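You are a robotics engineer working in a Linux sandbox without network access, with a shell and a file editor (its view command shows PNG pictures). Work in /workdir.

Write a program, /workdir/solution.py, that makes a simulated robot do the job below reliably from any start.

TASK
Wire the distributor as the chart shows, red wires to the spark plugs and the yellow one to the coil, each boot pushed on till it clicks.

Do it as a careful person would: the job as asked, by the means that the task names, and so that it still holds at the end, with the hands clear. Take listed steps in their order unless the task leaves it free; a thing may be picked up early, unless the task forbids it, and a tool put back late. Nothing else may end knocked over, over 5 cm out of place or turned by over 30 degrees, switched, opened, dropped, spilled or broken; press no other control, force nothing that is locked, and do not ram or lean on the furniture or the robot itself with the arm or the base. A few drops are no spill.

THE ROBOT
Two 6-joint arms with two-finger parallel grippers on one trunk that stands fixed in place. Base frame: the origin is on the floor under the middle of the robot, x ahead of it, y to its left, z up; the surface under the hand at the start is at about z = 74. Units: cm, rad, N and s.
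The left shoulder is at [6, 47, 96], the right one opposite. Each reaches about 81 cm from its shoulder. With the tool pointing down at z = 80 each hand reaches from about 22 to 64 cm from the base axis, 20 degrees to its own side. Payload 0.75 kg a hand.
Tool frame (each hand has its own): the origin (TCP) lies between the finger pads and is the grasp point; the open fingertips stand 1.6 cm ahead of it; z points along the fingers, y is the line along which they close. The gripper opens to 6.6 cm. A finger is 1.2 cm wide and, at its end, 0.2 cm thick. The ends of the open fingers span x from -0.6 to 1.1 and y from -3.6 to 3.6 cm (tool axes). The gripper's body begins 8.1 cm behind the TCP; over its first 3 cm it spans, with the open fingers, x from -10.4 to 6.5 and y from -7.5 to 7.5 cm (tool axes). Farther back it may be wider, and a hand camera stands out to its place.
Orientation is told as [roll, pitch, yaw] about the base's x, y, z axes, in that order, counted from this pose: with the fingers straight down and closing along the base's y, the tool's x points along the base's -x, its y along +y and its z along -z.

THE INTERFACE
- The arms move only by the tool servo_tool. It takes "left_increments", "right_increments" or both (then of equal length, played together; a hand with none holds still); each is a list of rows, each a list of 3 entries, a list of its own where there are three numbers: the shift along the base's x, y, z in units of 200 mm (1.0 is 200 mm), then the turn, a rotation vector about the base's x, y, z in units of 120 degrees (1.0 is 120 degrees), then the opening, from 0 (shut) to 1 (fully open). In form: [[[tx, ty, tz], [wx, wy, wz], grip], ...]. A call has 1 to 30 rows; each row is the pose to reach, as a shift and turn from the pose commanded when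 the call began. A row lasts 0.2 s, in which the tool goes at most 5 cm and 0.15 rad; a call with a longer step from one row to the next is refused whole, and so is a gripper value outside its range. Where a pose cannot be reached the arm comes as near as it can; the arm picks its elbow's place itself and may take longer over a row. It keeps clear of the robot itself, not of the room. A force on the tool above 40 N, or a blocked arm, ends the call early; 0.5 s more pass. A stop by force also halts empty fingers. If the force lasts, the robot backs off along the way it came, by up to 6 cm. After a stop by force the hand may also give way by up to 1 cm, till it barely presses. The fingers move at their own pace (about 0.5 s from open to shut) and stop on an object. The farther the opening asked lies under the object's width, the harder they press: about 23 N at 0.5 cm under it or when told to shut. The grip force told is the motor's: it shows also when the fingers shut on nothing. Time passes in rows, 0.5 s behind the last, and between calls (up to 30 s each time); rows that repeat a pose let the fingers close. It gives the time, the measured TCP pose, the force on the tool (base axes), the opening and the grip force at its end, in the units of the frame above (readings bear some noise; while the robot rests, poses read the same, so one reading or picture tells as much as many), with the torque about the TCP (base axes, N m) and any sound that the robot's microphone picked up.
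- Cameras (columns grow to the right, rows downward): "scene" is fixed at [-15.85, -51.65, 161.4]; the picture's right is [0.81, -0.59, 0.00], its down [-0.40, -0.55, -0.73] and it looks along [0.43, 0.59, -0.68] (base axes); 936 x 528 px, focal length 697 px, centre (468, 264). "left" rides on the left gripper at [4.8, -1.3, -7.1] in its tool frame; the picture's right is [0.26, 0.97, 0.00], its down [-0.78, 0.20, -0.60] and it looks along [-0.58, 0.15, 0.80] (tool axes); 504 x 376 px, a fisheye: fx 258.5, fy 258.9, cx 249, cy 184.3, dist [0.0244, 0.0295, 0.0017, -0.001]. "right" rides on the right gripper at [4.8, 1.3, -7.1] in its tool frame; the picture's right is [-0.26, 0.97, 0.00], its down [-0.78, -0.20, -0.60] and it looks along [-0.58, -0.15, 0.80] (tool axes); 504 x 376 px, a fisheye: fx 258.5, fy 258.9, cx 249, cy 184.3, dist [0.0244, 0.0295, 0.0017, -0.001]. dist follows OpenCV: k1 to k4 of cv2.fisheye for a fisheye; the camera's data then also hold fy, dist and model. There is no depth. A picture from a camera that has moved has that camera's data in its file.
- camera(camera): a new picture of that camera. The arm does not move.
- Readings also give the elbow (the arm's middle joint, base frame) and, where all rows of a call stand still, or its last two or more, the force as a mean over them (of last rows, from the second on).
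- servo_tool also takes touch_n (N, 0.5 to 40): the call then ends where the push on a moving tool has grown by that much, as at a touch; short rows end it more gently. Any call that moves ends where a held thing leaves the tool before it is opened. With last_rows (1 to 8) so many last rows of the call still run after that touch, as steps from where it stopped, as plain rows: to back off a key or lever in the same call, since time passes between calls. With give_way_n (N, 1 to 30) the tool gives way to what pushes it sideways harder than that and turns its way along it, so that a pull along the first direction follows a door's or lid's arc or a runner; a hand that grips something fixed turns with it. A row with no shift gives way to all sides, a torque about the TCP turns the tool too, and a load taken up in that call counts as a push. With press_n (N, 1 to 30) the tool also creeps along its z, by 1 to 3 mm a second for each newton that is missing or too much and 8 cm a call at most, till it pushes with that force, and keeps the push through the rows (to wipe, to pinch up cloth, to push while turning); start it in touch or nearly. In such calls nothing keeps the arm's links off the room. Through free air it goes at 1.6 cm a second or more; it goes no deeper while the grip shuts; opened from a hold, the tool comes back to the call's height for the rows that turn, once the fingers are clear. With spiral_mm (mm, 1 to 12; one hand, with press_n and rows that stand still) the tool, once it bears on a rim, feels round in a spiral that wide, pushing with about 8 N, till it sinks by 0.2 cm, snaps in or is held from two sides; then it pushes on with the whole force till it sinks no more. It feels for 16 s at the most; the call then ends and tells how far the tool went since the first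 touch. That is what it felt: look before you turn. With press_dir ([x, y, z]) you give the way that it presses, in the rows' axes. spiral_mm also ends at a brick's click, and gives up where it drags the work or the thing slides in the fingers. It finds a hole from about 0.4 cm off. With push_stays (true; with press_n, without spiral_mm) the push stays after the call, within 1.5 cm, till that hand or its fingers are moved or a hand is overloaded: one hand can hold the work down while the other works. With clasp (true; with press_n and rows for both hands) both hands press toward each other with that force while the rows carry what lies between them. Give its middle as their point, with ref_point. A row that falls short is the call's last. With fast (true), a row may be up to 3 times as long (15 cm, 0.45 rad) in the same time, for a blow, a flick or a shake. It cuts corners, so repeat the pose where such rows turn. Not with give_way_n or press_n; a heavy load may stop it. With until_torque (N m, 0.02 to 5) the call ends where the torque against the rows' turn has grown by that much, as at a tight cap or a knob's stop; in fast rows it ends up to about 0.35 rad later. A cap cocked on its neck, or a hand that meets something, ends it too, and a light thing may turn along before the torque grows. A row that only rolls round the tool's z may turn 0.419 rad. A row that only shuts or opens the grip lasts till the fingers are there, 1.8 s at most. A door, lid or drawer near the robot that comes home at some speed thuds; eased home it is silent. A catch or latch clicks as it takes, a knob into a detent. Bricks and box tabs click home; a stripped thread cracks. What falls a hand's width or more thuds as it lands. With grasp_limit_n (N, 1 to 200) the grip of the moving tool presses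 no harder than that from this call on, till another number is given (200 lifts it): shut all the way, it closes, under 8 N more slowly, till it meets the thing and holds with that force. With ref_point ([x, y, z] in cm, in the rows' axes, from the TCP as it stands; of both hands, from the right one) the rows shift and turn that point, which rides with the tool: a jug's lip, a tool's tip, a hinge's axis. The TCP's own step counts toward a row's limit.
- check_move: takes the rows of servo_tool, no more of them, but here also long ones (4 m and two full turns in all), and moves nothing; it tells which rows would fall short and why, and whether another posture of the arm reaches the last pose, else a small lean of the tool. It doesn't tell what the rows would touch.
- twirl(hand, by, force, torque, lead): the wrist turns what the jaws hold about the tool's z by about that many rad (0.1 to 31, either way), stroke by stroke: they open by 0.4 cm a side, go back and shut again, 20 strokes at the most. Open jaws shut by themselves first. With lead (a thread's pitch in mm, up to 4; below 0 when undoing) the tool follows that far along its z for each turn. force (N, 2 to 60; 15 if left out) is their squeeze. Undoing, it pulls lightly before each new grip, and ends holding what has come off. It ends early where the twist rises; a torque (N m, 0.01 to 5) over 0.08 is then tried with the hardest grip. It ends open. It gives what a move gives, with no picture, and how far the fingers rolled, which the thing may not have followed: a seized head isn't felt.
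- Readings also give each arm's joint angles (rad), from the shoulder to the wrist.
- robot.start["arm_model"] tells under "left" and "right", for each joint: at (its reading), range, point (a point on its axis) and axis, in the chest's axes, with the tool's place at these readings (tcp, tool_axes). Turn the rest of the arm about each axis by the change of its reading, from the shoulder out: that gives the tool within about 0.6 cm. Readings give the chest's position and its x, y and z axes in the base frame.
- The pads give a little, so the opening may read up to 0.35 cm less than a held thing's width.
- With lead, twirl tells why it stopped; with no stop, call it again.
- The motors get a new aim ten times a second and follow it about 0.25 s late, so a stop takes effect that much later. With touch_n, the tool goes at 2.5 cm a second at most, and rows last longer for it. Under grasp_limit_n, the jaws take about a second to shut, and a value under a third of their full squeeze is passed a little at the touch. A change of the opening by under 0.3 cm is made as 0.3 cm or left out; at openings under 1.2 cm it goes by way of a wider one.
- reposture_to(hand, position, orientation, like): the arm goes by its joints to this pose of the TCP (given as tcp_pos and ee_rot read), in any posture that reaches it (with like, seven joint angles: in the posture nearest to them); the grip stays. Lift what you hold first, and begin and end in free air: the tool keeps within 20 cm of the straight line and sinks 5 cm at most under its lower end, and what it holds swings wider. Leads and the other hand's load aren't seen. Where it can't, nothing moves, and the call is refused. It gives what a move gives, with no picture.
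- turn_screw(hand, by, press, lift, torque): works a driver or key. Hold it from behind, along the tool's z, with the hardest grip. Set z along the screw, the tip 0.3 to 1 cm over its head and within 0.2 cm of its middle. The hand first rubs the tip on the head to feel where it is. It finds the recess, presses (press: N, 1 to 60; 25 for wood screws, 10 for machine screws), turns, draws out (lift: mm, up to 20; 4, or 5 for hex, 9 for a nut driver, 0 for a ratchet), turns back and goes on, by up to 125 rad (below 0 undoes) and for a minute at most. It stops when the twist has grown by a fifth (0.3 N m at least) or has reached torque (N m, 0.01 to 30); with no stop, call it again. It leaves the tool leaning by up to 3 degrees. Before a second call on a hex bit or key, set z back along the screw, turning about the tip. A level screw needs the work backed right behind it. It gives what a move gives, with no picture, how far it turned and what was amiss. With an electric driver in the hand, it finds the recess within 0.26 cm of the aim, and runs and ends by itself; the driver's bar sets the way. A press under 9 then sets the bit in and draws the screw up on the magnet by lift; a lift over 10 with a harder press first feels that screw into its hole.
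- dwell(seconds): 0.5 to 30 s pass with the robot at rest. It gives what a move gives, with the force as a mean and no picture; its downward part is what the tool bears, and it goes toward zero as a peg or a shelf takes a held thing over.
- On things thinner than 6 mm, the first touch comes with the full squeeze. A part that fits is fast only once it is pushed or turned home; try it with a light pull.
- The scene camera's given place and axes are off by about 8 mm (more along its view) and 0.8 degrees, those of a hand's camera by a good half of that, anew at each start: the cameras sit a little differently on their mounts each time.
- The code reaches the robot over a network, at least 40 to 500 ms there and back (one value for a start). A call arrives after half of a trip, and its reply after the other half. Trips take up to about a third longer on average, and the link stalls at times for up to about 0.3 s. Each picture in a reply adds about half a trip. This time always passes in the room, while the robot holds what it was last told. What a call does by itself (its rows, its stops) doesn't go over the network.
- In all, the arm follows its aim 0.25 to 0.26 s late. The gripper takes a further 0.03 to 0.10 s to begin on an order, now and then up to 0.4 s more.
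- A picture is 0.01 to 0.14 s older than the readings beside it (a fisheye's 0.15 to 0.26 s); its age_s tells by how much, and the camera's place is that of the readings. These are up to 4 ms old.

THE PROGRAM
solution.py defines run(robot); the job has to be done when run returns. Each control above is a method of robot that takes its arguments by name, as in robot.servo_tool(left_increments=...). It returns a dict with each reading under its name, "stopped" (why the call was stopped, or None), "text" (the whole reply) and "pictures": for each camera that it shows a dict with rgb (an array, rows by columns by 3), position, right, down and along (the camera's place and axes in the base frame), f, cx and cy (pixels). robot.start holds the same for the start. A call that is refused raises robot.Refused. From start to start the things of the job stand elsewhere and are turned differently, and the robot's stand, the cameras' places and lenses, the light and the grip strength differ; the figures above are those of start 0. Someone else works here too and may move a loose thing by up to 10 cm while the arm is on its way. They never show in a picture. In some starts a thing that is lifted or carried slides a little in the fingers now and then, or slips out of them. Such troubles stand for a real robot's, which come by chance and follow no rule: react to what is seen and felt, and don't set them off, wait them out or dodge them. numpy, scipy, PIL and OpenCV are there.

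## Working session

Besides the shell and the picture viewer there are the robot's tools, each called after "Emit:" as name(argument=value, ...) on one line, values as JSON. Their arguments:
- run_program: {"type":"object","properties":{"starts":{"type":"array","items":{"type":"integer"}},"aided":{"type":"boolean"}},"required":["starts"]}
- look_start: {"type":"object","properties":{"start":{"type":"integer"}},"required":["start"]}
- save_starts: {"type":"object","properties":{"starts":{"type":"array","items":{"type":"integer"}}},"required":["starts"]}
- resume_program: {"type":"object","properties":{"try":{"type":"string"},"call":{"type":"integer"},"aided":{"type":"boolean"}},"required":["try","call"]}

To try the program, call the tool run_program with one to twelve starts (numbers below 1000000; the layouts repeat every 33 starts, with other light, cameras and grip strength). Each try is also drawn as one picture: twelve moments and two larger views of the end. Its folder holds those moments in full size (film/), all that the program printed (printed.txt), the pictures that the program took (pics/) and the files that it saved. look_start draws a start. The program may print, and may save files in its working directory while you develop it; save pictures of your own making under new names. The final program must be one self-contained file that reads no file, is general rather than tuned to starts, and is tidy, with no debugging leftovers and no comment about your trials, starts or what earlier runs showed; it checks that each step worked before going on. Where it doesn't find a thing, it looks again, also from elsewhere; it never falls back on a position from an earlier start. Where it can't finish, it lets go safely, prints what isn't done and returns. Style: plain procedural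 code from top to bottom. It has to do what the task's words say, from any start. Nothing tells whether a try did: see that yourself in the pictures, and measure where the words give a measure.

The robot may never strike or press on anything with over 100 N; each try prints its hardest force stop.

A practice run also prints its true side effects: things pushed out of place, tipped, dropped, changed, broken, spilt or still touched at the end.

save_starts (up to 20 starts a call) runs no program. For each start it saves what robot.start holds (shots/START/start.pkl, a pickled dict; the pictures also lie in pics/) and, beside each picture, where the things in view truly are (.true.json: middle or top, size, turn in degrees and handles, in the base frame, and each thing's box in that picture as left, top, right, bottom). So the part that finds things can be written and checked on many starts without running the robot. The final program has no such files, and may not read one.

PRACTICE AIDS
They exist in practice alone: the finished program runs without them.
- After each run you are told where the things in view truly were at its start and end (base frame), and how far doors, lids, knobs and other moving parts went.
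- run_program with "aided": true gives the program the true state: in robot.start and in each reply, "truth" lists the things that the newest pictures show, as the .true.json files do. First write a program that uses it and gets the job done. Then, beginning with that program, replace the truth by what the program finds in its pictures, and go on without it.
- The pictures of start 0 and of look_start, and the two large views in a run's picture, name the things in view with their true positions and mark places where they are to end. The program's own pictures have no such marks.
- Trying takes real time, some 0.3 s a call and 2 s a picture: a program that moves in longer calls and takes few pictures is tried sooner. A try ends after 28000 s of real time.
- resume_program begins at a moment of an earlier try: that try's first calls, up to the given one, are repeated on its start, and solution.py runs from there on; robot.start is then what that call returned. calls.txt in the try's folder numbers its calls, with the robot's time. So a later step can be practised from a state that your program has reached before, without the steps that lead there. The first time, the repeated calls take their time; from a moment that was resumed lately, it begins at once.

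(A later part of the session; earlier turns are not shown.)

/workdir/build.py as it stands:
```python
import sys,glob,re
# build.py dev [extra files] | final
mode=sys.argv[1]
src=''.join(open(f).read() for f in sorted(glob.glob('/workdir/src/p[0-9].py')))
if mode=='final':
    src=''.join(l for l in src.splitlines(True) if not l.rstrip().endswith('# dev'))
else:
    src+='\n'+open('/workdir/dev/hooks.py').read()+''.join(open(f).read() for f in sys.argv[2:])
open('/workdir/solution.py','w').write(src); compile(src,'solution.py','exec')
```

```bash
cd /workdir && cat src/p6.py src/p7.py
```

```text
# ------------------------------------------------------------------- actions

def rest_pose(hand):
    return pose(tool_axes(0, 0.2), [33, 47 * SIDE[hand], 108])


def park(job, hand):
    if length(tool_pose(job, hand)[:3, 3] - rest_pose(hand)[:3, 3]) > 5:
        travel(job, hand, rest_pose(hand))


def make_room(job, hand):
    park(job, "left" if hand == "right" else "right")


def look_at(job, hand, target, distance, heading, pitch):
    """Looks at a place from as near to the given direction as the arm allows."""
    turn, lean, farther = grid(np.arange(-1.5, 1.6, 0.25), np.arange(0, 1.2, 0.15), [-4, 0, 5, 10]).T
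    tools = gazing(job, hand, target, distance + farther, heading + turn, lean)
    cost = strain(joints_for(job, hand, tools)) + 2 * np.abs(turn) + 3 * np.abs(lean - pitch) + 0.2 * np.abs(farther)
    cost += 5 * np.maximum(4 - clearance(job, tools, hand_balls(hand, FULL_WIDTH), solids(job) + cables(job)), 0)
    make_room(job, hand)
    if cost.min() < OUT_OF_QUESTION:
        travel(job, hand, tools[cost.argmin()])
    return look(job, hand)


def set_grip(job, hand, width):
    command(job, hand, [job[hand]["aim"]] * 2, width / FULL_WIDTH)


def holding(job, hand):
    return job[hand]["grip"] == 0 and 1.25 < job[hand]["width"] < 2.1


def let_go(job, hand):
    set_grip(job, hand, RELEASE_WIDTH)
    slide(job, hand, backed(tool_pose(job, hand), STANDOFF), 0.6)


def free_boots(job, view, colour):
    """The boots in a view that are on no post, each as the list of what it may be."""
    eye = view["pose"][:3, 3]
    taken = np.array([middle_of(post_pose(job, post)) for post in job["seated"]]).reshape(-1, 3) - eye

    def free(boot):
        offset = boot["state"][:3] - eye
        in_line = length(np.cross(taken, unit(offset))) < 1.6
        as_far = np.abs(np.log(length(taken) / length(offset))) < (0.25 if boot["fit"] > 0.85 else 0.55)
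        return not np.any(in_line & as_far)

    return [fits for fits in sightings(job, view, colour) if fits[0]["fit"] > 0.62 and free(fits[0])]


def settled(fits):
    """Settles on what a blob is: whether it lies or hangs, and the side to which its cable will fall."""
    flat = min(fits, key=lambda s: laid_down(s)[1])
    lying, surprise = laid_down(flat)
    if surprise > 12:
        return dict(max(fits, key=lambda s: s["fit"] + 0.3 * s["state"][5]), lies=False, bow=-UP)
    aside = np.cross(UP, lying["state"][3:])
    side = np.sign((trace_cable(lying, 12)[-1] - lying["state"][:3]) @ aside)
    return dict(flat, lies=True, bow=side * aside - 0.32 * UP)


def see_again(job, hand, boot):
    """Looks at a boot anew; returns it (or None), and whether it is where it was."""
    blobs = free_boots(job, look(job, hand), boot["colour"])
    matches = [merged(s, boot) for fits in blobs for s in fits]
    if matches and min(surprise for _, surprise in matches) < 25:
        again, surprise = min(matches, key=lambda match: match[1] - 20 * match[0]["fit"])
        note("  again", again["state"], "surprise %.1f fit %.2f lying %.1f" % (surprise, again["fit"], laid_down(again)[1]), true_near(again["state"][:3]))  # dev
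        return dict(again, bow=boot["bow"], lies=laid_down(again)[1] < 12), True
    near = [fits for fits in blobs if length(fits[0]["state"][:3] - boot["state"][:3]) < 3.5]
    note("  moved?", [(s["state"], round(x)) for s, x in matches], true_near(boot["state"][:3]))  # dev
    if not near:
        return None, False
    again = settled(near[0])
    return dict(again, bow=boot["bow"]) if again["state"][3:] @ boot["state"][3:] > 0.9 else again, False


def boot_in_hand(job, hand, colour, held):
    """Measures how the boot sits between the fingers; returns that pose and how well it fits."""
    view = look(job, hand)
    to_camera, best = invert(camera_mount(job, hand, job["values"])), None
    grip = shift((held @ [0, 0, GRIP_SPOT, 1])[:3])
    for pivot, slip in ((0, 0), (0.35, 0), (-0.35, 0), (0, 0.9), (0, -0.9), (0.7, 0), (-0.7, 0)):
        guess = grip @ nudge([0, pivot, 0, 0, 0, 0]) @ invert(grip) @ held @ shift(slip * UP)
        boot = fit_boot(view, colour, to_camera @ guess, 0.15, 0.4)
        if boot and (best is None or boot["fit"] > best["fit"] + 0.05):
            best = boot
        if best and best["fit"] > 0.78:
            break
    if best is None:
        note("  held: not seen")  # dev
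        return held, 0
    tool = view["pose"] @ to_camera
    held = invert(tool) @ boot_pose(best["state"][:3], best["state"][3:], (tool @ held)[:3, 0])
    note("  held mouth", held[:3, 3], "axis", held[:3, 2], "fit %.2f w %.2f" % (best["fit"], job[hand]["width"]), "world", best["state"], true_near(best["state"][:3]))  # dev
    return held, best["fit"]


def grip_boot(job, hand, colour, held):
    """Shuts the fingers; returns the boot's pose in them if they hold its thick part, else None."""
    set_grip(job, hand, 0)
    if not holding(job, hand):
        return None
    held, fit = boot_in_hand(job, hand, colour, held)
    along = (0.2 - held[0, 3]) / held[0, 2]
    return held if fit > 0 and 0.5 < along < 2.7 and (held @ [0, 0, along, 1])[2] < 1.5 else None


def note_hang(job, boot, step):
    """Notes the direction in which a second end truly hangs from its post."""
    if step["other"] in job["seated"]:
        job["seated"][step["other"]] = heading_of(invert(post_pose(job, step["other"])) @ [*boot["state"][:3], 1])


def pick(job, hand, boot, step):
    """Homes in on a boot and grips it; returns its pose in the hand, or None."""
    make_room(job, hand)
    spot, steady, closer = boot["state"][:3], False, 0
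    for turn in range(10):
        if not steady or turn == 1:
            if closer:
                slide(job, hand, backed(tool_pose(job, hand), STANDOFF), 0.6)
            note_hang(job, boot, step)
            cost, before, after = plan_grasp(job, hand, boot, step)
            closer = 0
        goal = resting_pose(boot) @ invert(before)
        off = nudge_of(invert(tool_pose(job, hand)) @ goal)
        note("  off", off)  # dev
        if cost > OUT_OF_QUESTION:
            break
        if closer and length(off[:3]) < 0.15 and length(off[3:] / [0.35, 0.3, 0.15]) < 0.7 + 0.3 * closer:
            held = grip_boot(job, hand, boot["colour"], after)
            if held is not None:
                return held
            break
        if turn and length(off[:3]) < 0.35 and length(off[3:5]) < 2.5 and off[5] < STANDOFF + 3:
            if not closer:
                set_grip(job, hand, READY_WIDTH)
            closer += 1
            arrived = slide(job, hand, goal, 0.5)
        else:
            closer, arrived = 0, travel(job, hand, backed(goal, STANDOFF))
        again, steady = see_again(job, hand, boot)
        if not closer and (again is None or misgivings(job, again, step) > 50):
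            job["shunned"].append(spot)
            break
        if not arrived:
            break
        boot, steady = again or boot, steady or again is None
    job["failed"].append(goal)
    if closer:
        let_go(job, hand)
    return None


def push_home(job, hand):
    """Pushes straight down in steps of some newtons, and eases off; returns whether it clicked."""
    arm = job[hand]
    here = tool_pose(job, hand)[:3, 3]  # dev
    step = -3 * levers(arm, arm["joints"], 0) / STIFFNESS
    for _ in range(10):
        reply = command(job, hand, [arm["aim"] + step])
        clicked = "snap" in reply["text"] or "click" in reply["text"]
        note("   push", tool_pose(job, hand)[:3, 3] - here, reply[hand + "_contact_force"], true_near(here))  # dev
        if clicked or not reply["played"] or reply[hand + "_contact_force"][2] > 31:
            break
    command(job, hand, np.linspace(arm["aim"], arm["joints"] - slack(arm, arm["joints"]).mean(0), 5)[1:])
    return clicked


def stand_upright(job, hand, held, step, spin):
    """Raises a first end beside the engine, where its cable can swing freely to its own side."""
    spots = grid([0, 6], SIDE[hand] * np.array([22, 28, 16]), [16, 12]) + np.multiply(POSTS[step["post"]], [1, 0, 1])
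    tools = engine_pose(job["values"]) @ pose(about(2, spin), spots) @ invert(held)
    cost = strain(joints_for(job, hand, tools)) + 0.1 * np.arange(len(spots))
    if travel(job, hand, tools[cost.argmin()], held):
        listen(job, job["robot"].dwell(seconds=2))


def seat(job, hand, held, step):
    """Carries a held boot to its post and pushes it on; returns whether it clicked."""
    post, anchored, origin = step["post"], step["other"] in job["seated"], job[hand]["joints"]
    planned, spin, pushes, height, bias = None, None, 0, np.inf, np.zeros(3)

    def over(height):
        return post_pose(job, post) @ pose(about(2, spin), bias + height * UP) @ invert(held)

    def on_post(held):
        return shift(-bias) @ invert(post_pose(job, post)) @ tool_pose(job, hand) @ held

    for _ in range(24):
        if planned is None or (height > 2.1 and length(nudge_of(invert(planned) @ held) * [3, 3, 0, 1, 1, 1]) > 0.7):
            cost, joints = seat_costs(job, hand, held, step)
            cost += twist_costs(job, hand, step, origin, joints) if anchored else step["hang"]
            cost += 0.3 * length(joints - job[hand]["joints"])
            note("  seat", post, "spin %.0f cost %.1f" % (np.degrees(SPINS[cost.argmin()]), cost.min()), joints[cost.argmin()], "cable %.1f" % (twist_costs(job, hand, step, origin, joints) if anchored else step["hang"])[cost.argmin()])  # dev
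            if cost.min() > OUT_OF_QUESTION:
                return False
            if spin is None and not anchored:
                stand_upright(job, hand, held, step, SPINS[cost.argmin()])
                look(job, "scene")  # dev
            spin, planned, height = SPINS[cost.argmin()], held, 4.2
            if holding(job, hand) and not travel(job, hand, over(height), held, step["other"]):
                if length(tool_pose(job, hand)[:3, 3] - over(height)[:3, 3]) > 3:
                    return False
        if not holding(job, hand) or job["pops"]:
            return False
        seen, fit = boot_in_hand(job, hand, step["colour"], held)
        if fit > (0.5 if height > 3 else 0.7):
            held = seen
        boot = on_post(held)
        aside, height, lean = length(boot[:2, 3]), boot[2, 3], length(boot[:2, 2])
        note("  over", boot[:3, 3], "lean", boot[:2, 2])  # dev
        if aside > 4:
            planned = None
            continue
        if height < 1.7 and aside < 0.25 and lean < 0.25:
            slide(job, hand, over(0.4), 0.3)
            if push_home(job, hand):
                job["seated"][post] = spin
                boot_in_hand(job, hand, step["colour"], held)  # dev
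                return True
            pushes += 1
            seen, fit = boot_in_hand(job, hand, step["colour"], held)
            mouth = on_post(seen)[:3, 3]
            if fit > 0.6 and mouth[2] < 1.1 and length(mouth[:2]) < 0.5:
                bias = bias + 0.7 * mouth * [1, 1, 0]
            note("  stuck", mouth, "bias", bias)  # dev
            goal = shift(3.2 * UP) @ tool_pose(job, hand)
        elif height < 2.0:
            goal = shift((2.6 - height) * UP) @ tool_pose(job, hand)
        elif aside > 0.7 or lean > 0.17:
            goal = over(3.4)
        else:
            goal = over(1.2 if height < 3 and aside < 0.2 else 2.5)
        height += goal[2, 3] - tool_pose(job, hand)[2, 3]
        slide(job, hand, goal, 0.4)
        if pushes == 3:
            break
    return False


# ----------------------------------------------------------------------- job

MOST_TRIES = 12
CALIBRATION_VIEWS = np.radians([(-15, 52, -30), (-90, 58, 90), (-45, 45, 120), (-90, 45, -60), (-120, 45, 120)])


def on_engine(job, x, y, z):
    return (engine_pose(job["values"]) @ [x, y, z, 1])[:3]


def find_engine(job):
    """Looks with the scene camera, then with the hands from high up, till the engine is found."""
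    for camera, y in (("scene", 0), ("left", 12), ("right", 0), ("left", 0), ("right", 12)):
        if camera in HANDS:
            lookout = gazing(job, camera, np.array([42, y, 80]), 38, -0.5 * SIDE[camera], 0.3)
            follow(job, camera, inverse(job[camera], lookout))
        view = view_of(job, camera, job["robot"].camera(camera=camera)["pictures"][camera])
        search_engine(job, view)
        found = calibrate(job, view)
        note("engine", camera, found, job["values"][:4]); record(job, dict(view, pose=camera_pose(job, view, job["values"])))  # dev
        if camera in HANDS:
            follow(job, camera, inverse(job[camera], rest_pose(camera)))
        if found:
            return True
    return False


def calibrate_arm(job, hand):
    make_room(job, hand)
    for angles in CALIBRATION_VIEWS * [SIDE[hand], 1, SIDE[hand]]:
        T = gazing(job, hand, on_engine(job, 5, 0, 8), 26, *angles)
        gap = clearance(job, T, hand_balls(hand, FULL_WIDTH), solids(job))
        if joint_room(joints_for(job, hand, T)) > 0 and gap > 2.5:
            travel(job, hand, T)
            look(job, hand)


def lookouts(job, step):
    """Places to look for a boot, the likeliest first, each with a heading and a pitch for the camera."""
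    places = []
    if step["other"] in job["seated"]:
        for turn in job["seated"][step["other"]] + np.array([0, 0.9, -0.9, 1.8, -1.8, 2.7, -2.7]):
            x, y, _ = POSTS[step["other"]] + HANG * level(turn)
            places.append((on_engine(job, x, y, 6), turn + np.pi, 0.55))
    else:
        for y in SIDE[step["side"]] * np.array([27, 41, -27, -41]):
            places.append((on_engine(job, 4, y, 0), -np.sign(y) * np.pi / 2, 0.15))
    places[:0] = [(np.r_[point[:2], TABLE + 5], 0, 0.15) for point in job["lost"]]
    return places + [(on_engine(job, x, 0, 6), 0, 0.15) for x in (-8, 8, 24)]


def choose_boot(job, steps):
    """Looks round for the boot to take next; returns the hand, the boot and the step for it, or None."""
    best, lowest = None, OUT_OF_QUESTION
    for tried, (target, heading, pitch) in enumerate(lookouts(job, steps[0])):
        looker = "left" if target[1] > 3 else "right"
        for fits in free_boots(job, look_at(job, looker, target, 32, heading, pitch), steps[0]["colour"]):
            boot, supposed = settled(fits), dict(job, seated=dict(job["seated"]))
            doubt = misgivings(job, boot, steps[0])
            note("  option", boot["state"], "doubt %.1f" % doubt, "fit %.2f" % boot["fit"], "bow", boot["bow"], true_near(boot["state"][:3]))  # dev
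            note_hang(supposed, boot, steps[0])
            for hand, step in product(hands_for(boot["state"]), steps):
                if doubt < lowest:
                    cost = doubt + plan_grasp(supposed, hand, boot, step)[0] + 2 * (hand != looker)
                    if cost < lowest:
                        best, lowest = (hand, boot, step), cost
        if lowest < GOOD_ENOUGH + 8 * tried:
            break
    return best


def fit_end(job, steps):
    """One attempt to find, pick and seat a boot; returns whether a boot was found."""
    note("=== step", [step["post"] for step in steps], "call", CALLS[0])  # dev
    choice = choose_boot(job, steps)
    if choice is None:
        return False
    hand, boot, step = choice
    held = pick(job, hand, boot, step)
    if held is not None:
        origin = tool_pose(job, hand)
        seated = seat(job, hand, held, step)
        if not seated and holding(job, hand):
            job["failed"].append(origin)
            travel(job, hand, shift(0.6 * UP) @ origin, held, step["other"])
        job["lost"] = [] if holding(job, hand) else [tool_pose(job, hand)[:3, 3]]
        let_go(job, hand)
        note("=== result", step["post"], seated, "lost" * len(job["lost"]))  # dev
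        look(job, "scene")  # dev
    return True


def boot_shows(job, view, post, colour):
    """The share of a seated boot's silhouette that has its colour, or None if it is out of sight."""
    eye = invert(post_pose(job, post)) @ view["pose"]
    points = grid([-0.55, 0, 0.55], [0.6, 1.2, 1.8, 2.4]) @ [unit(np.cross(UP, eye[:3, 3])), UP]
    pixels, offsets = project(view, place(invert(eye), points)), points - eye[:3, 3]
    own, other = (sample(coverage(view, c), pixels) for c in (colour, "yellow" if colour == "red" else "red"))
    clear = cast(ENGINE, eye[:3, 3] + POSTS[post], unit(offsets))[0] > length(offsets) - 1
    clear &= inside(view, pixels, 8) & ((other < 0.8) | (own > 0.8))
    return np.mean(own[clear] > (0.8 if colour == "red" else 0.4)) if view["tracked"] and clear.sum() > 5 else None


def check_boots(job):
    """Looks at the engine from both sides, and forgets the boots that are off their posts."""
    views = [look_at(job, hand, on_engine(job, 5, 0, 13), 26, -0.8 * SIDE[hand], 0.75) for hand in HANDS]
    shares = {}
    for colour, *ends, _ in WIRES:
        for post in set(ends) & set(job["seated"]):
            seen = [boot_shows(job, view, post, colour) for view in views]
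            shares[post] = min([share for share in seen if share is not None], default=0.85)
    note("=== check", job["pops"], {k: round(float(v), 2) for k, v in shares.items()})  # dev
    for rank, post in enumerate(sorted(shares, key=shares.get)):
        if shares[post] < (0.9 if rank < job["pops"] else 0.3):
            del job["seated"][post]
    job["pops"] = 0


def ends_on(job, wire):
    return sum(post in job["seated"] for post in wire[1:3])


def next_steps(job, wire):
    """The ways to go on with a wire: its second end, or either end first."""
    colour, tower, end, side = wire
    steps = [{"colour": colour, "post": post, "other": other, "side": side}
             for post, other in ((tower, end), (end, tower)) if post not in job["seated"]]
    return steps if len(steps) == 1 else [dict(step, hang=hang_costs(job, step)) for step in steps]


def wire_up(job):
    """Fits one end after the other, always finishing a wire before beginning the next."""
    tries, stage = dict.fromkeys(WIRES, 0), None
    while True:
        wires = [wire for wire in WIRES if ends_on(job, wire) < 2 and tries[wire] < MOST_TRIES]
        if not wires:
            return
        wire = max(wires, key=lambda wire: ends_on(job, wire))
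        if stage != (wire, set(job["seated"])):
            stage, steps = (wire, set(job["seated"])), next_steps(job, wire)
            job["failed"], job["shunned"], job["lost"] = [], [], []
        found = fit_end(job, steps)
        tries[wire] += 1 if found else 3
        if job["pops"] or len(job["seated"]) == len(POSTS) or (not found and ends_on(job, wire)):
            check_boots(job)


def run(robot):
    job = new_job(robot)
    try:
        for hand in HANDS:
            follow(job, hand, inverse(job[hand], rest_pose(hand)), 1.0)
        if find_engine(job):
            for hand in HANDS:
                calibrate_arm(job, hand)
            wire_up(job)
            for hand in HANDS:
                park(job, hand)
        else:
            print("The engine was not found.")
    except robot.Refused as refusal:
        print("A move was refused:", refusal)
        for hand in HANDS:
            set_grip(job, hand, FULL_WIDTH)
    for post in POSTS:
        if post not in job["seated"]:
            print("Not done: no boot on the", post)
```

```bash
cd /workdir && cat src/p2.py
```

```text
def cast(shape, eye, rays):
    """Distance and material of what each ray meets first."""
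    w = eye - shape["start"]
    wz, dz, dw = (w * shape["axis"]).sum(1), rays @ shape["axis"].T, rays @ w.T
    slope = (shape["r1"] - shape["r0"]) / shape["long"]
    radius, w2 = shape["r0"] + slope * wz, (w * w).sum(1)
    a, b, c = 1 - dz * dz * (1 + slope * slope), dw - dz * (wz + slope * radius), w2 - wz * wz - radius * radius
    with np.errstate(all="ignore"):
        t = (-b - np.sqrt(b * b - a * c)) / a
        z = wz + t * dz
        hits = np.where((z >= 0) & (z <= shape["long"]) & (t > 0), t, np.inf)
        for z, r in ((0, shape["r0"]), (shape["long"], shape["r1"])):
            t = (z - wz) / dz
            hits = np.where((t > 0) & (t < hits) & (w2 + 2 * t * dw + t * t - z * z < r * r), t, hits)
        t0, t1 = (shape["low"] - eye) / rays[:, None], (shape["high"] - eye) / rays[:, None]
        enter, leave = np.minimum(t0, t1).max(2), np.maximum(t0, t1).min(2)
        hits = np.c_[hits, np.where((enter < leave) & (enter > 0), enter, np.inf)]
        far, material = hits.min(1), shape["material"][hits.argmin(1)]
        t = -eye[2] / rays[:, 2]
        ground = eye + rays * t[:, None]
    table = (shape is ENGINE) & (t > 0) & (np.abs(ground[:, 0] - 9) < 18) & (np.abs(ground[:, 1]) < 30)
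    return np.where(np.isinf(far) & table, t, far), np.where(np.isinf(far), table, material)


def outline(shape, eye, spacing):
    """Points and tangents on all edges and contours, an angle of `spacing` apart."""
    points, tangents = [], []

    def spread(size, where):
        n = int(np.clip(round(size / length(where - eye) / spacing), 1, 60))
        return (np.arange(n)[:, None] + 0.5) / n

    def line(p, q):
        t = spread(length(q - p), (p + q) / 2)
        points.append(p + t * (q - p))
        tangents.append(unit(q - p) + 0 * t)

    for start, axis, long, r0, r1 in zip(*(shape[k] for k in ("start", "axis", "long", "r0", "r1"))):
        along = (eye - start) @ axis
        out = eye - start - along * axis
        e1 = unit(out)
        e2 = np.cross(axis, e1)
        c = np.clip((r0 + (r1 - r0) / long * along) / length(out), -1, 1)
        for sign in (-1, 1):
            normal = c * e1 + sign * np.sqrt(1 - c * c) * e2
            line(start + r0 * normal, start + long * axis + r1 * normal)
        for z, r in ((0, r0), (long, r1)):
            t = 2 * np.pi * spread(2 * np.pi * r, start)
            points.append(start + z * axis + r * (np.cos(t) * e1 + np.sin(t) * e2))
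            tangents.append(np.cos(t) * e2 - np.sin(t) * e1)
    for low, high in zip(shape["low"], shape["high"]):
        for k, along in enumerate(np.eye(3)):
            for corner in ((0, 0, 0), (0, 0, 1), (0, 1, 0), (0, 1, 1)):
                p = np.where(np.roll(corner, k), high, low)
                line(p, p + along * (high - low))
    return np.vstack(points), np.vstack(tangents)


# ------------------------------------------------------------------ pictures

COLOUR_BLEED = 0.2  # pixels by which a boot seems wider than it is


def project(view, X):
    """Pixels of points in the camera's frame."""
    r = length(X[..., :2]) + 1e-9
    if view.get("model") == "fisheye":
        angle = np.arctan2(r, X[..., 2])
        scale = angle * np.polyval([*view["dist"][::-1], 1], np.minimum(angle, 1.5) ** 2) / r
    else:
        scale = 1 / np.maximum(X[..., 2], 1e-3)
    return X[..., :2] * scale[..., None] * [view["f"], view.get("fy", view["f"])] + [view["cx"], view["cy"]]


def sight(view, pixels):
    """Unit rays through pixels, in the camera's frame."""
    xy = (pixels - np.array([view["cx"], view["cy"]])) / [view["f"], view.get("fy", view["f"])]
    r = length(xy)
    angle = np.arctan(r)
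    if view.get("model") == "fisheye":
        angles = np.linspace(0, 1.4, 600)
        angle = np.interp(r, angles * np.polyval([*view["dist"][::-1], 1], angles ** 2), angles)
    return np.concatenate([unit(xy) * np.sin(angle)[..., None], np.cos(angle)[..., None]], -1)


def inside(view, pixels, margin=0):
    """Whether pixels lie in the picture and not behind the fingers."""
    within = ((pixels >= margin) & (pixels <= np.array(view["rgb"].shape[1::-1]) - 1 - margin)).all(-1)
    return within & (sample(view["fingers"], pixels) == 0)


def sample(image, pixels):
    flat = pixels.reshape(-1, pixels.shape[-2], 2).astype(np.float32)
    values = cv2.remap(image, flat, None, cv2.INTER_LINEAR, borderMode=cv2.BORDER_REPLICATE)
    return values.reshape(pixels.shape[:-1] + image.shape[2:])


def develop(picture):
    """Adds a white-balanced copy and the images that tell the materials apart."""
    view = dict(picture)
    smooth = cv2.GaussianBlur(view["rgb"].astype(np.float32), (0, 0), 0.6)
    some = smooth[::3, ::3].reshape(-1, 3)
    grey = some[(some.max(1) < 1.3 * some.min(1)) & (some.min(1) > 60) & (some.max(1) < 245)]
    if len(grey) < 50:
        grey = np.full((1, 3), 140, np.float32)
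    red, green, blue = cv2.split(smooth / np.median(grey / grey.mean(1, keepdims=True), 0) + 8)
    look = np.log(cv2.merge([(red + green + blue) / 3 / float(np.median(grey) + 8), red / green, blue / green]))
    view.update(smooth=smooth, look=look, fingers=np.zeros(red.shape, np.uint8))
    view["red"] = np.log(red / np.maximum(green, blue)) + np.minimum(look[..., 2] + 0.25, 0)
    washed_out = np.clip(smooth[..., 1] / 30 - 4.6, 1.7, 3.2)
    view["yellow"] = np.minimum(washed_out * (-look[..., 2] - 1.5 * np.abs(look[..., 1] - 0.03)), 1.3)
    view["reported"] = pose(Rotation.from_matrix(np.transpose([view[k] for k in ("right", "down", "along")]))
                            .as_matrix(), view["position"])
    return view


def visible_edges(shape, view, T):
    """The points where materials meet, for a shape at pose T in the camera's frame."""
    eye = invert(T)[:3, 3]
    points, tangents = outline(shape, eye, (4 if shape is ENGINE else 1.5) / view["f"])
    X = place(T, points)
    pixels = project(view, X)
    along = project(view, place(T, points + 0.01 * tangents)) - pixels
    normals = unit(along[:, ::-1] * [1, -1])
    keep = np.flatnonzero((unit(X)[:, 2] > 0.3) & inside(view, pixels, 4)
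                          & (length(along) * length(X) > 0.002 * view["f"]))

    def beside(step):
        return cast(shape, eye, sight(view, pixels[keep] + step * normals[keep]) @ T[:3, :3])

    (far_a, a), (far_b, b) = beside(-0.15), beside(0.15)
    seen = (a != b) & (np.minimum(far_a, far_b) > length(X[keep]) - 0.3)
    keep, a, b = keep[seen], a[seen], b[seen]
    wide = (beside(-1.6)[1] == a) & (beside(1.6)[1] == b)
    keep, a, b = keep[wide], a[wide], b[wide]
    flip = np.where(a < b, -1, 1)[:, None]
    return points[keep], normals[keep] * flip, np.maximum(a, b), np.minimum(a, b)


def match_edges(view, edges, T, reach, colour):
    """The real edge along each normal, within `reach` pixels, and how sure it is."""
    points, normals, a, b = edges
    pixels = project(view, place(T, points))
    steps = np.arange(-reach - 2.5, reach + 2.6, 0.5)
    lines = pixels[:, None] + steps[:, None] * normals[:, None]
    if colour:
        hue = sample(view[colour], lines)
        inner, outer = hue[:, 2:-8], hue[:, 8:-2]
        fit = np.clip((inner - 0.4) / 0.3, 0, 1) * np.clip((inner - outer - 0.08) / 0.3, 0, 1)
    else:
        look = sample(view["look"], lines)
        inner, outer = look[:, 2:-8], look[:, 8:-2]

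        def like(values, material):
            return np.exp(-0.12 * (((values - LOOK[material, None, :3]) / LOOK[material, None, 3:]) ** 2).sum(-1))

        right, swapped = like(inner, a) * like(outer, b), like(inner, b) * like(outer, a)
        fit = right * right / (right + swapped + 1e-9) * np.clip(length((outer - inner) * [2, 3, 3]), 0, 1)
    values = sample(view["smooth"], lines)
    slope = length(values[:, 6:-4] - values[:, 4:-6])
    fit *= np.clip(slope / 10, 0, 1)
    fit[:, 1:-1] *= (slope[:, 1:-1] >= slope[:, :-2]) & (slope[:, 1:-1] > slope[:, 2:])
    steps = steps[5:-5]
    i, j = np.arange(len(points)), 1 + (fit * np.exp(-0.5 * (steps / reach) ** 2))[:, 1:-1].argmax(1)
    before, peak, after = slope[i, j - 1], slope[i, j], slope[i, j + 1]
    offset = steps[j] + 0.5 * np.clip(0.5 * (before - after) / np.minimum(before - 2 * peak + after, -1e-6), -0.5, 0.5)
    offset -= COLOUR_BLEED if colour else 0
    return pixels + offset[:, None] * normals, np.where(fit[i, j] > 0.12, fit[i, j], 0)


def edge_slopes(view, points, normals, T):
    """Pixels of the points, and how each moves along its normal when the shape is nudged."""
    pixels = project(view, place(T, points))
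    moved = project(view, place(T, points[None] + 1e-3 * np.eye(3)[:, None]))
    gradient = ((moved - pixels) * normals).sum(-1).T / 1e-3
    return pixels, np.c_[np.cross(points, gradient), gradient]


def align(shape, views, poses, prior, reaches, colour=None, start=np.zeros(6)):
    """Fits a shape to the edges in some views, given its pose in each camera's frame.

    Returns the nudge to it, that nudge's covariance, and for each view how many
    of its edge points were met and how many were looked for.
    """
    weight, change = np.linalg.inv(prior), np.array(start, float)
    edges, traced = None, None
    for reach in reaches:
        if traced is None or length((change - traced) * [10, 10, 10, 1, 1, 1]) > 0.25:
            edges, traced = [visible_edges(shape, v, T @ nudge(change)) for v, T in zip(views, poses)], change
        seen = [k for k, e in enumerate(edges) if len(e[0]) > 5]
        found = {k: match_edges(views[k], edges[k], poses[k] @ nudge(change), reach, colour) for k in seen}
        met = np.zeros(len(views), int)
        for scale in reach * np.array([0.6, 0.6, 0.3, 0.3, 0.3]):
            H, pull = weight.copy(), -weight @ change
            for k, (goals, sure) in found.items():
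                points, normals = edges[k][:2]
                pixels, J = edge_slopes(views[k], place(nudge(change), points), normals, poses[k])
                miss = ((goals - pixels) * normals).sum(1)
                w = sure / (1 + (miss / scale) ** 2) ** 2 / (3 * max(scale, 0.5) ** 2)
                H, pull = H + (J.T * w) @ J, pull + (J.T * w) @ miss
                met[k] = np.sum((sure > 0) & (np.abs(miss) < 1))
            change = nudge_of(nudge(np.linalg.solve(H, pull)) @ nudge(change))
    return change, np.linalg.inv(H), met, np.array([len(e[0]) for e in edges])


# --------------------------------------------------------------- calibration

# The unknowns: the engine's x, y, z and turn; for each arm its fixed and its wandering
# joint errors and the seat of its camera; the seat of the scene camera.
AT = {"engine": slice(0, 4), "scene": slice(40, 46),
      "left": slice(4, 10), "left drift": slice(10, 16), "left camera": slice(16, 22),
      "right": slice(22, 28), "right drift": slice(28, 34), "right camera": slice(34, 40)}
DRIFT = np.array([0.0015, 0.003, 0.003, 0.004, 0.004, 0.004])
ARM_DOUBT = np.r_[0.02, 0.02, 0.02, 0.035, 0.035, 0.035, DRIFT, 0.009, 0.009, 0.009, 0.35, 0.35, 0.55]
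DOUBT = np.r_[2, 2, 0.1, 0.04, ARM_DOUBT, ARM_DOUBT, 0.016, 0.016, 0.016, 0.7, 0.7, 1.2]
SHOWY = [MATERIALS.index(name) for name in ("metal", "wood", "black", "blue", "maroon")]


def engine_pose(values):
    return pose(about(2, values[..., 3]), values[..., :3])


def post_pose(job, post):
    return engine_pose(job["values"]) @ shift(POSTS[post])


def joint_error(values, hand):
    return values[..., AT[hand]] + values[..., AT[hand + " drift"]]


def camera_mount(job, hand, values):
    return job[hand]["mount"] @ nudge(values[..., AT[hand + " camera"]])


def camera_pose(job, view, values):
    name = view["camera"]
    if name == "scene":
        return view["reported"] @ nudge(values[..., AT[name]])
    return forward(job[name], view["joints"] + joint_error(values, name)) @ camera_mount(job, name, values)


def colour_agreement(view, usual, poses, blur):
    """How well the engine's colours suit the picture at poses near the usual one."""
    eye = invert(usual)[:3, 3]
    rays = unit(np.random.default_rng(0).uniform([-9, -21, 0], [24, 21, 13], (2500, 3)) - eye)
    far, material = cast(ENGINE, eye, rays)
    material[np.isin(material, [MATERIALS.index(name) for name in ("table", "white", "steel")])] = SHOWY[0]
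    chosen = np.concatenate([np.flatnonzero(material == m)[:n] for m, n in zip(SHOWY, (60, 60, 20, 90, 60))])
    points = (eye + rays[chosen] * far[chosen, None]).astype(np.float32)
    like = {m: np.exp(-0.5 * (((view["look"] - LOOK[m, :3]) / LOOK[m, 3:]) ** 2).sum(-1)) for m in SHOWY}
    total = sum(like.values()) + 1e-3
    score = 0
    for m in set(material[chosen]):
        pixels = project(view, place(poses, points[material[chosen] == m]))
        values = sample(cv2.GaussianBlur(like[m] / total, (0, 0), blur), pixels)
        score = score + np.where(inside(view, pixels), values, 0.1).sum(-1)
    return score / max(len(chosen), 1) + np.zeros(len(poses))


def grid(*axes):
    return np.stack(np.meshgrid(*axes, indexing="ij"), -1).reshape(-1, len(axes))


def search_engine(job, view):
    """Finds the engine anywhere in front of the robot by its colours."""
    best, world = np.array([38, 6, TABLE, 0]), invert(camera_pose(job, view, job["values"]))
    for reach, step, blur in (((18, 24, 0.3), (2, 2, 0.15), 4), ((2.4, 2.4, 0.12), (0.6, 0.6, 0.03), 1.5)):
        x, y, turn = (np.arange(-r, r + 1e-6, s) for r, s in zip(reach, step))
        trials = best + grid(x, y, [0], turn)
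        best = trials[colour_agreement(view, world @ engine_pose(best), world @ engine_pose(trials), blur).argmax()]
    job["values"][AT["engine"]] = best


def calibrate(job, view):
    """Tracks the engine in a view and corrects the unknowns by it (a Kalman step)."""
    trials = job["values"] + np.vstack([0 * DOUBT, 1e-4 * np.eye(len(DOUBT))])
    poses = invert(camera_pose(job, view, trials)) @ engine_pose(trials)
    T, J = poses[0], nudge_of(invert(poses[0]) @ poses[1:]).T / 1e-4
    jitter = nudge_of(invert(T) @ nudge(1e-4 * np.eye(6)) @ T).T / 1e-4 * [0.001, 0.001, 0.001, 0.03, 0.03, 0.03]
    prior = J @ job["doubt"] @ J.T + jitter @ jitter.T
    points, normals = visible_edges(ENGINE, view, T)[:2]
    if len(points) < 150:
        return False
    slopes = edge_slopes(view, points, normals, T)[1]
    blur = np.percentile(np.sqrt(((slopes @ prior) * slopes).sum(1)), 80)
    start = np.zeros(6)
    if blur > 5:
        spin = np.linspace(-2.6, 2.6, 15) * blur / view["f"]
        turned = nudge(grid(spin, spin, [0], [0], [0], [0])) @ T
        start = nudge_of(invert(T) @ turned[colour_agreement(view, T, turned, 2).argmax()])
    reaches = [r for r in (10, 8, 5) if r < 3 * blur + 2] + [3, 2]
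    change, left, met, sought = align(ENGINE, [view], [T], prior, reaches, start=start)
    weight = np.linalg.inv(prior)
    note("track", view["camera"], "blur %.1f" % blur, met, sought, "chi2 %.1f" % (change @ weight @ change))  # dev
    if met[0] < max(70, (0.4 if blur > 5 else 0.2) * sought[0]) or change @ weight @ change > 100:
        return False
    gain = job["doubt"] @ J.T @ weight
    job["values"] = job["values"] + gain @ change
    job["doubt"] = job["doubt"] - gain @ (prior - left) @ gain.T
    return True


def let_drift(job, hand, travel):
    """The wandering part of the joint errors is forgotten as the joints travel."""
    keep = np.ones(len(DOUBT))
    keep[AT[hand + " drift"]] = np.exp(-travel / 0.6 - 0.02)
    job["values"] = job["values"] * keep
    job["doubt"] = job["doubt"] * np.outer(keep, keep) + np.diag((1 - keep ** 2) * DOUBT ** 2)


def view_of(job, camera, picture):
    view = develop(picture)
    view["camera"] = camera
    if camera in HANDS:
        arm = job[camera]
        view["joints"] = inverse(arm, view["reported"] @ invert(arm["mount"]))
        let_drift(job, camera, length(view["joints"] - arm["seen at"]))
        arm["seen at"] = view["joints"]
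        to_camera = invert(camera_mount(job, camera, job["values"]))
        for side in (-1, 1):
            corners = [(0.2 + x * half, side * (arm["width"] / 2 + y * thick), z)
                       for z, half, thick in FINGER for x in (-1, 1) for y in (0, 1)]
            pixels = project(view, place(to_camera, np.array(corners)))
            cv2.fillConvexPoly(view["fingers"], cv2.convexHull(pixels.astype(np.int32)), 1)
    return view


def new_job(robot):
    start = robot.start
    job = {"robot": robot, "values": 0 * DOUBT, "doubt": np.diag(DOUBT ** 2), "seated": {}, "pops": 0}
    for hand in HANDS:
        arm = {"shoulder": np.add(start["chest position"], start["arm_model"][hand]["point"][1]),
               "joints": SENSE[hand] * np.array(start[hand + "_joint angles"])[JOINTS],
               "grip": 1.0, "width": start[hand + "_width"]}
        arm["seen at"], arm["aim"] = arm["joints"], arm["joints"] - slack(arm, arm["joints"]).mean(0)
        arm["mount"] = invert(forward(arm, arm["joints"])) @ develop(start["pictures"][hand])["reported"]
        job[hand] = arm
    return job
```

```bash
cd /workdir && python build.py dev && echo ok
```

```text
ok
```

Emit:
run_program(starts=[0,2,12,32], aided=true)

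```text
start 0: the program ran to its end; ended at 727 s after 395 calls; force stops 0; side effects: none; picture: runs/019_start0/film.png
truly, at the start (base frame, cm): red plug wire middle [40.1, 42.0, 74.4]; red boot middle [25.4, 38.8, 74.9], turned -87.0 degrees; red boot middle [55.1, 40.3, 74.9], turned -87.0 degrees; red plug wire middle [39.0, 47.4, 74.4]; red boot middle [24.4, 43.7, 74.9], turned -85.0 degrees; red boot middle [54.1, 46.2, 74.9], turned -85.0 degrees; red plug wire middle [35.9, 53.3, 74.4]; red boot middle [21.3, 49.6, 74.9], turned -85.0 degrees; red boot middle [51.0, 52.2, 74.9], turned -85.0 degrees; red plug wire middle [48.5, -12.7, 75.0]; red boot middle [33.6, -14.8, 74.9], turned -74.0 degrees; red boot middle [62.3, -6.6, 74.9], turned -75.0 degrees; yellow coil wire middle [41.5, -17.2, 74.4]; yellow boot middle [26.5, -18.5, 74.9], turned -76.0 degrees; yellow boot middle [55.3, -11.2, 74.9], turned -76.0 degrees; wiring chart middle [71.9, 42.2, 87.3], turned -88.0 degrees
truly, at the end (base frame, cm): red plug wire middle [36.5, 16.1, 93.9]; red boot middle [28.9, 12.4, 86.9], turned -89.0 degrees; red boot middle [42.7, 19.0, 85.5], turned 118.0 degrees; red plug wire middle [38.2, 14.0, 94.5]; red boot middle [42.7, 11.0, 85.5], turned -34.0 degrees; red boot middle [34.1, 17.6, 86.9], turned 131.0 degrees; red plug wire middle [36.4, 22.3, 93.7]; red boot middle [28.9, 17.6, 86.9], turned -102.0 degrees; red boot middle [42.7, 27.0, 85.5], turned 74.0 degrees; red plug wire middle [38.7, 6.4, 94.1]; red boot middle [34.1, 12.4, 86.9], turned -64.0 degrees; red boot middle [42.7, 3.0, 85.5], turned 105.0 degrees; yellow coil wire middle [33.8, 9.8, 95.3]; yellow boot middle [31.5, 15.0, 88.1], turned -6.0 degrees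; yellow boot middle [31.0, 2.5, 87.9], turned 107.0 degrees; booster middle [30.5, -77.5, 75.8], turned -20.0 degrees

start 2: the program ran to its end; ended at 1361 s after 587 calls; force stops 8, the hardest at 40 N; side effects: none; picture: runs/019_start2/film.png
truly, at the start (base frame, cm): red plug wire middle [40.3, 31.5, 74.4]; red boot middle [25.7, 27.6, 74.9], turned -84.0 degrees; red boot middle [55.4, 30.9, 74.9], turned -83.0 degrees; red plug wire middle [41.1, 38.5, 74.4]; red boot middle [27.1, 32.7, 74.9], turned -77.0 degrees; red boot middle [56.1, 39.5, 74.9], turned -77.0 degrees; red plug wire middle [42.7, 45.5, 74.4]; red boot middle [28.0, 42.4, 74.9], turned -87.0 degrees; red boot middle [57.8, 43.8, 74.9], turned -87.0 degrees; red plug wire middle [48.6, -12.5, 74.4]; red boot middle [33.5, -11.3, 74.9], turned -85.0 degrees; red boot middle [63.2, -8.7, 74.9], turned -85.0 degrees; yellow coil wire middle [40.6, -23.2, 74.4]; yellow boot middle [26.7, -17.2, 74.9], turned -104.0 degrees; yellow boot middle [55.6, -24.4, 74.9], turned -104.0 degrees; wiring chart middle [74.0, 40.3, 87.3], turned -84.0 degrees
truly, at the end (base frame, cm): red plug wire middle [40.1, 18.6, 93.5]; red boot middle [33.9, 12.6, 86.9], turned -87.0 degrees; red boot middle [47.8, 21.9, 85.6], turned -7.0 degrees; red plug wire middle [52.8, 9.0, 86.9]; red boot middle [47.7, 14.0, 85.5], turned 53.0 degrees; red plug wire middle [42.9, 2.3, 94.3]; red boot middle [39.0, 7.6, 87.0], turned 125.0 degrees; red boot middle [47.7, -2.0, 85.5], turned -60.0 degrees; red plug wire middle [48.6, -12.5, 74.4]; red boot middle [33.5, -11.2, 74.9], turned -86.0 degrees; red boot middle [63.2, -8.7, 74.9], turned -85.0 degrees; yellow coil wire middle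 [34.9, 3.8, 96.0]; yellow boot middle [36.5, 10.0, 88.1], turned -104.0 degrees; yellow boot middle [36.0, -2.5, 87.9], turned 124.0 degrees
Not done: no boot on the tower 2
Not done: no boot on the tower 3
Not done: no boot on the plug 3

start 12: the program ran to its end; ended at 864 s after 408 calls; force stops 0; side effects: none; picture: runs/019_start12/film.png
truly, at the start (base frame, cm): red plug wire middle [42.0, 29.6, 74.4]; red boot middle [26.9, 28.4, 74.9], turned -95.0 degrees; red boot middle [56.6, 26.1, 74.9], turned -95.0 degrees; red plug wire middle [42.4, 37.1, 74.4]; red boot middle [27.4, 35.1, 74.9], turned -92.0 degrees; red boot middle [57.2, 34.2, 74.9], turned -92.0 degrees; red plug wire middle [40.9, 46.9, 74.4]; red boot middle [26.4, 42.6, 74.9], turned -83.0 degrees; red boot middle [56.0, 46.5, 74.9], turned -83.0 degrees; red plug wire middle [54.6, -22.0, 74.4]; red boot middle [40.0, -18.5, 74.9], turned -95.0 degrees; red boot middle [69.5, -20.1, 74.9], turned -91.0 degrees; yellow coil wire middle [48.5, -32.0, 74.8]; yellow boot middle [33.4, -33.1, 74.9], turned 85.0 degrees; yellow boot middle [63.2, -35.8, 74.9], turned 85.0 degrees
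truly, at the end (base frame, cm): red plug wire middle [44.3, 4.4, 94.5]; red boot middle [39.1, 7.6, 86.9], turned 124.0 degrees; red boot middle [47.7, 1.0, 85.5], turned -87.0 degrees; red plug wire middle [37.0, 13.3, 88.1]; red boot middle [33.9, 2.5, 86.9], turned -79.0 degrees; red boot middle [40.9, 25.1, 79.4], turned 49.0 degrees; red plug wire middle [40.5, 13.1, 93.7]; red boot middle [33.9, 7.6, 86.9], turned -89.0 degrees; red boot middle [47.7, 17.0, 85.5], turned 50.0 degrees; red plug wire middle [42.4, -3.4, 94.1]; red boot middle [39.1, 2.5, 86.9], turned -91.0 degrees; red boot middle [47.7, -7.0, 85.5], turned 135.0 degrees; yellow coil wire middle [36.7, -1.5, 96.1]; yellow boot middle [36.0, -7.5, 87.9], turned 82.0 degrees; yellow boot middle [36.5, 5.0, 88.1], turned -79.0 degrees
Not done: no boot on the plug 2

start 32: the program ran to its end; ended at 797 s after 438 calls; force stops 0; side effects: none; picture: runs/019_start32/film.png
truly, at the start (base frame, cm): red plug wire middle [48.2, 23.7, 74.4]; red boot middle [33.2, 22.4, 74.9], turned -94.0 degrees; red boot middle [62.9, 20.2, 74.9], turned -94.0 degrees; red plug wire middle [40.1, 25.5, 75.2]; red boot middle [26.3, 19.7, 75.1], turned -81.0 degrees; red boot middle [55.2, 26.8, 75.0], turned -77.0 degrees; red plug wire middle [50.3, 40.5, 74.4]; red boot middle [35.5, 43.4, 74.9], turned -110.0 degrees; red boot middle [63.4, 33.1, 74.9], turned -110.0 degrees; red plug wire middle [48.2, -25.9, 74.4]; red boot middle [33.4, -22.7, 74.9], turned -93.0 degrees; red boot middle [63.2, -24.1, 74.9], turned -93.0 degrees; yellow coil wire middle [50.9, -32.5, 74.4]; yellow boot middle [35.8, -31.4, 74.9], turned -85.0 degrees; yellow boot middle [65.5, -28.7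, 74.9], turned -85.0 degrees
truly, at the end (base frame, cm): red plug wire middle [39.9, 2.4, 93.6]; red boot middle [33.9, -2.6, 86.9], turned -76.0 degrees; red boot middle [47.7, 3.9, 85.5], turned 0.0 degrees; red plug wire middle [42.7, -2.4, 94.2]; red boot middle [47.7, -4.0, 85.5], turned -35.0 degrees; red boot middle [39.1, 2.7, 86.9], turned 100.0 degrees; red plug wire middle [39.9, 9.3, 93.3]; red boot middle [34.0, 2.6, 86.9], turned -87.0 degrees; red boot middle [47.7, 12.0, 85.5], turned -20.0 degrees; red plug wire middle [43.9, -6.8, 94.3]; red boot middle [39.1, -2.5, 86.9], turned -32.0 degrees; red boot middle [47.9, -12.0, 85.6], turned 147.0 degrees; yellow coil wire middle [35.3, -6.3, 96.1]; yellow boot middle [36.5, 0.1, 88.1], turned -107.0 degrees; yellow boot middle [36.0, -12.5, 87.9], turned 108.0 degrees
```

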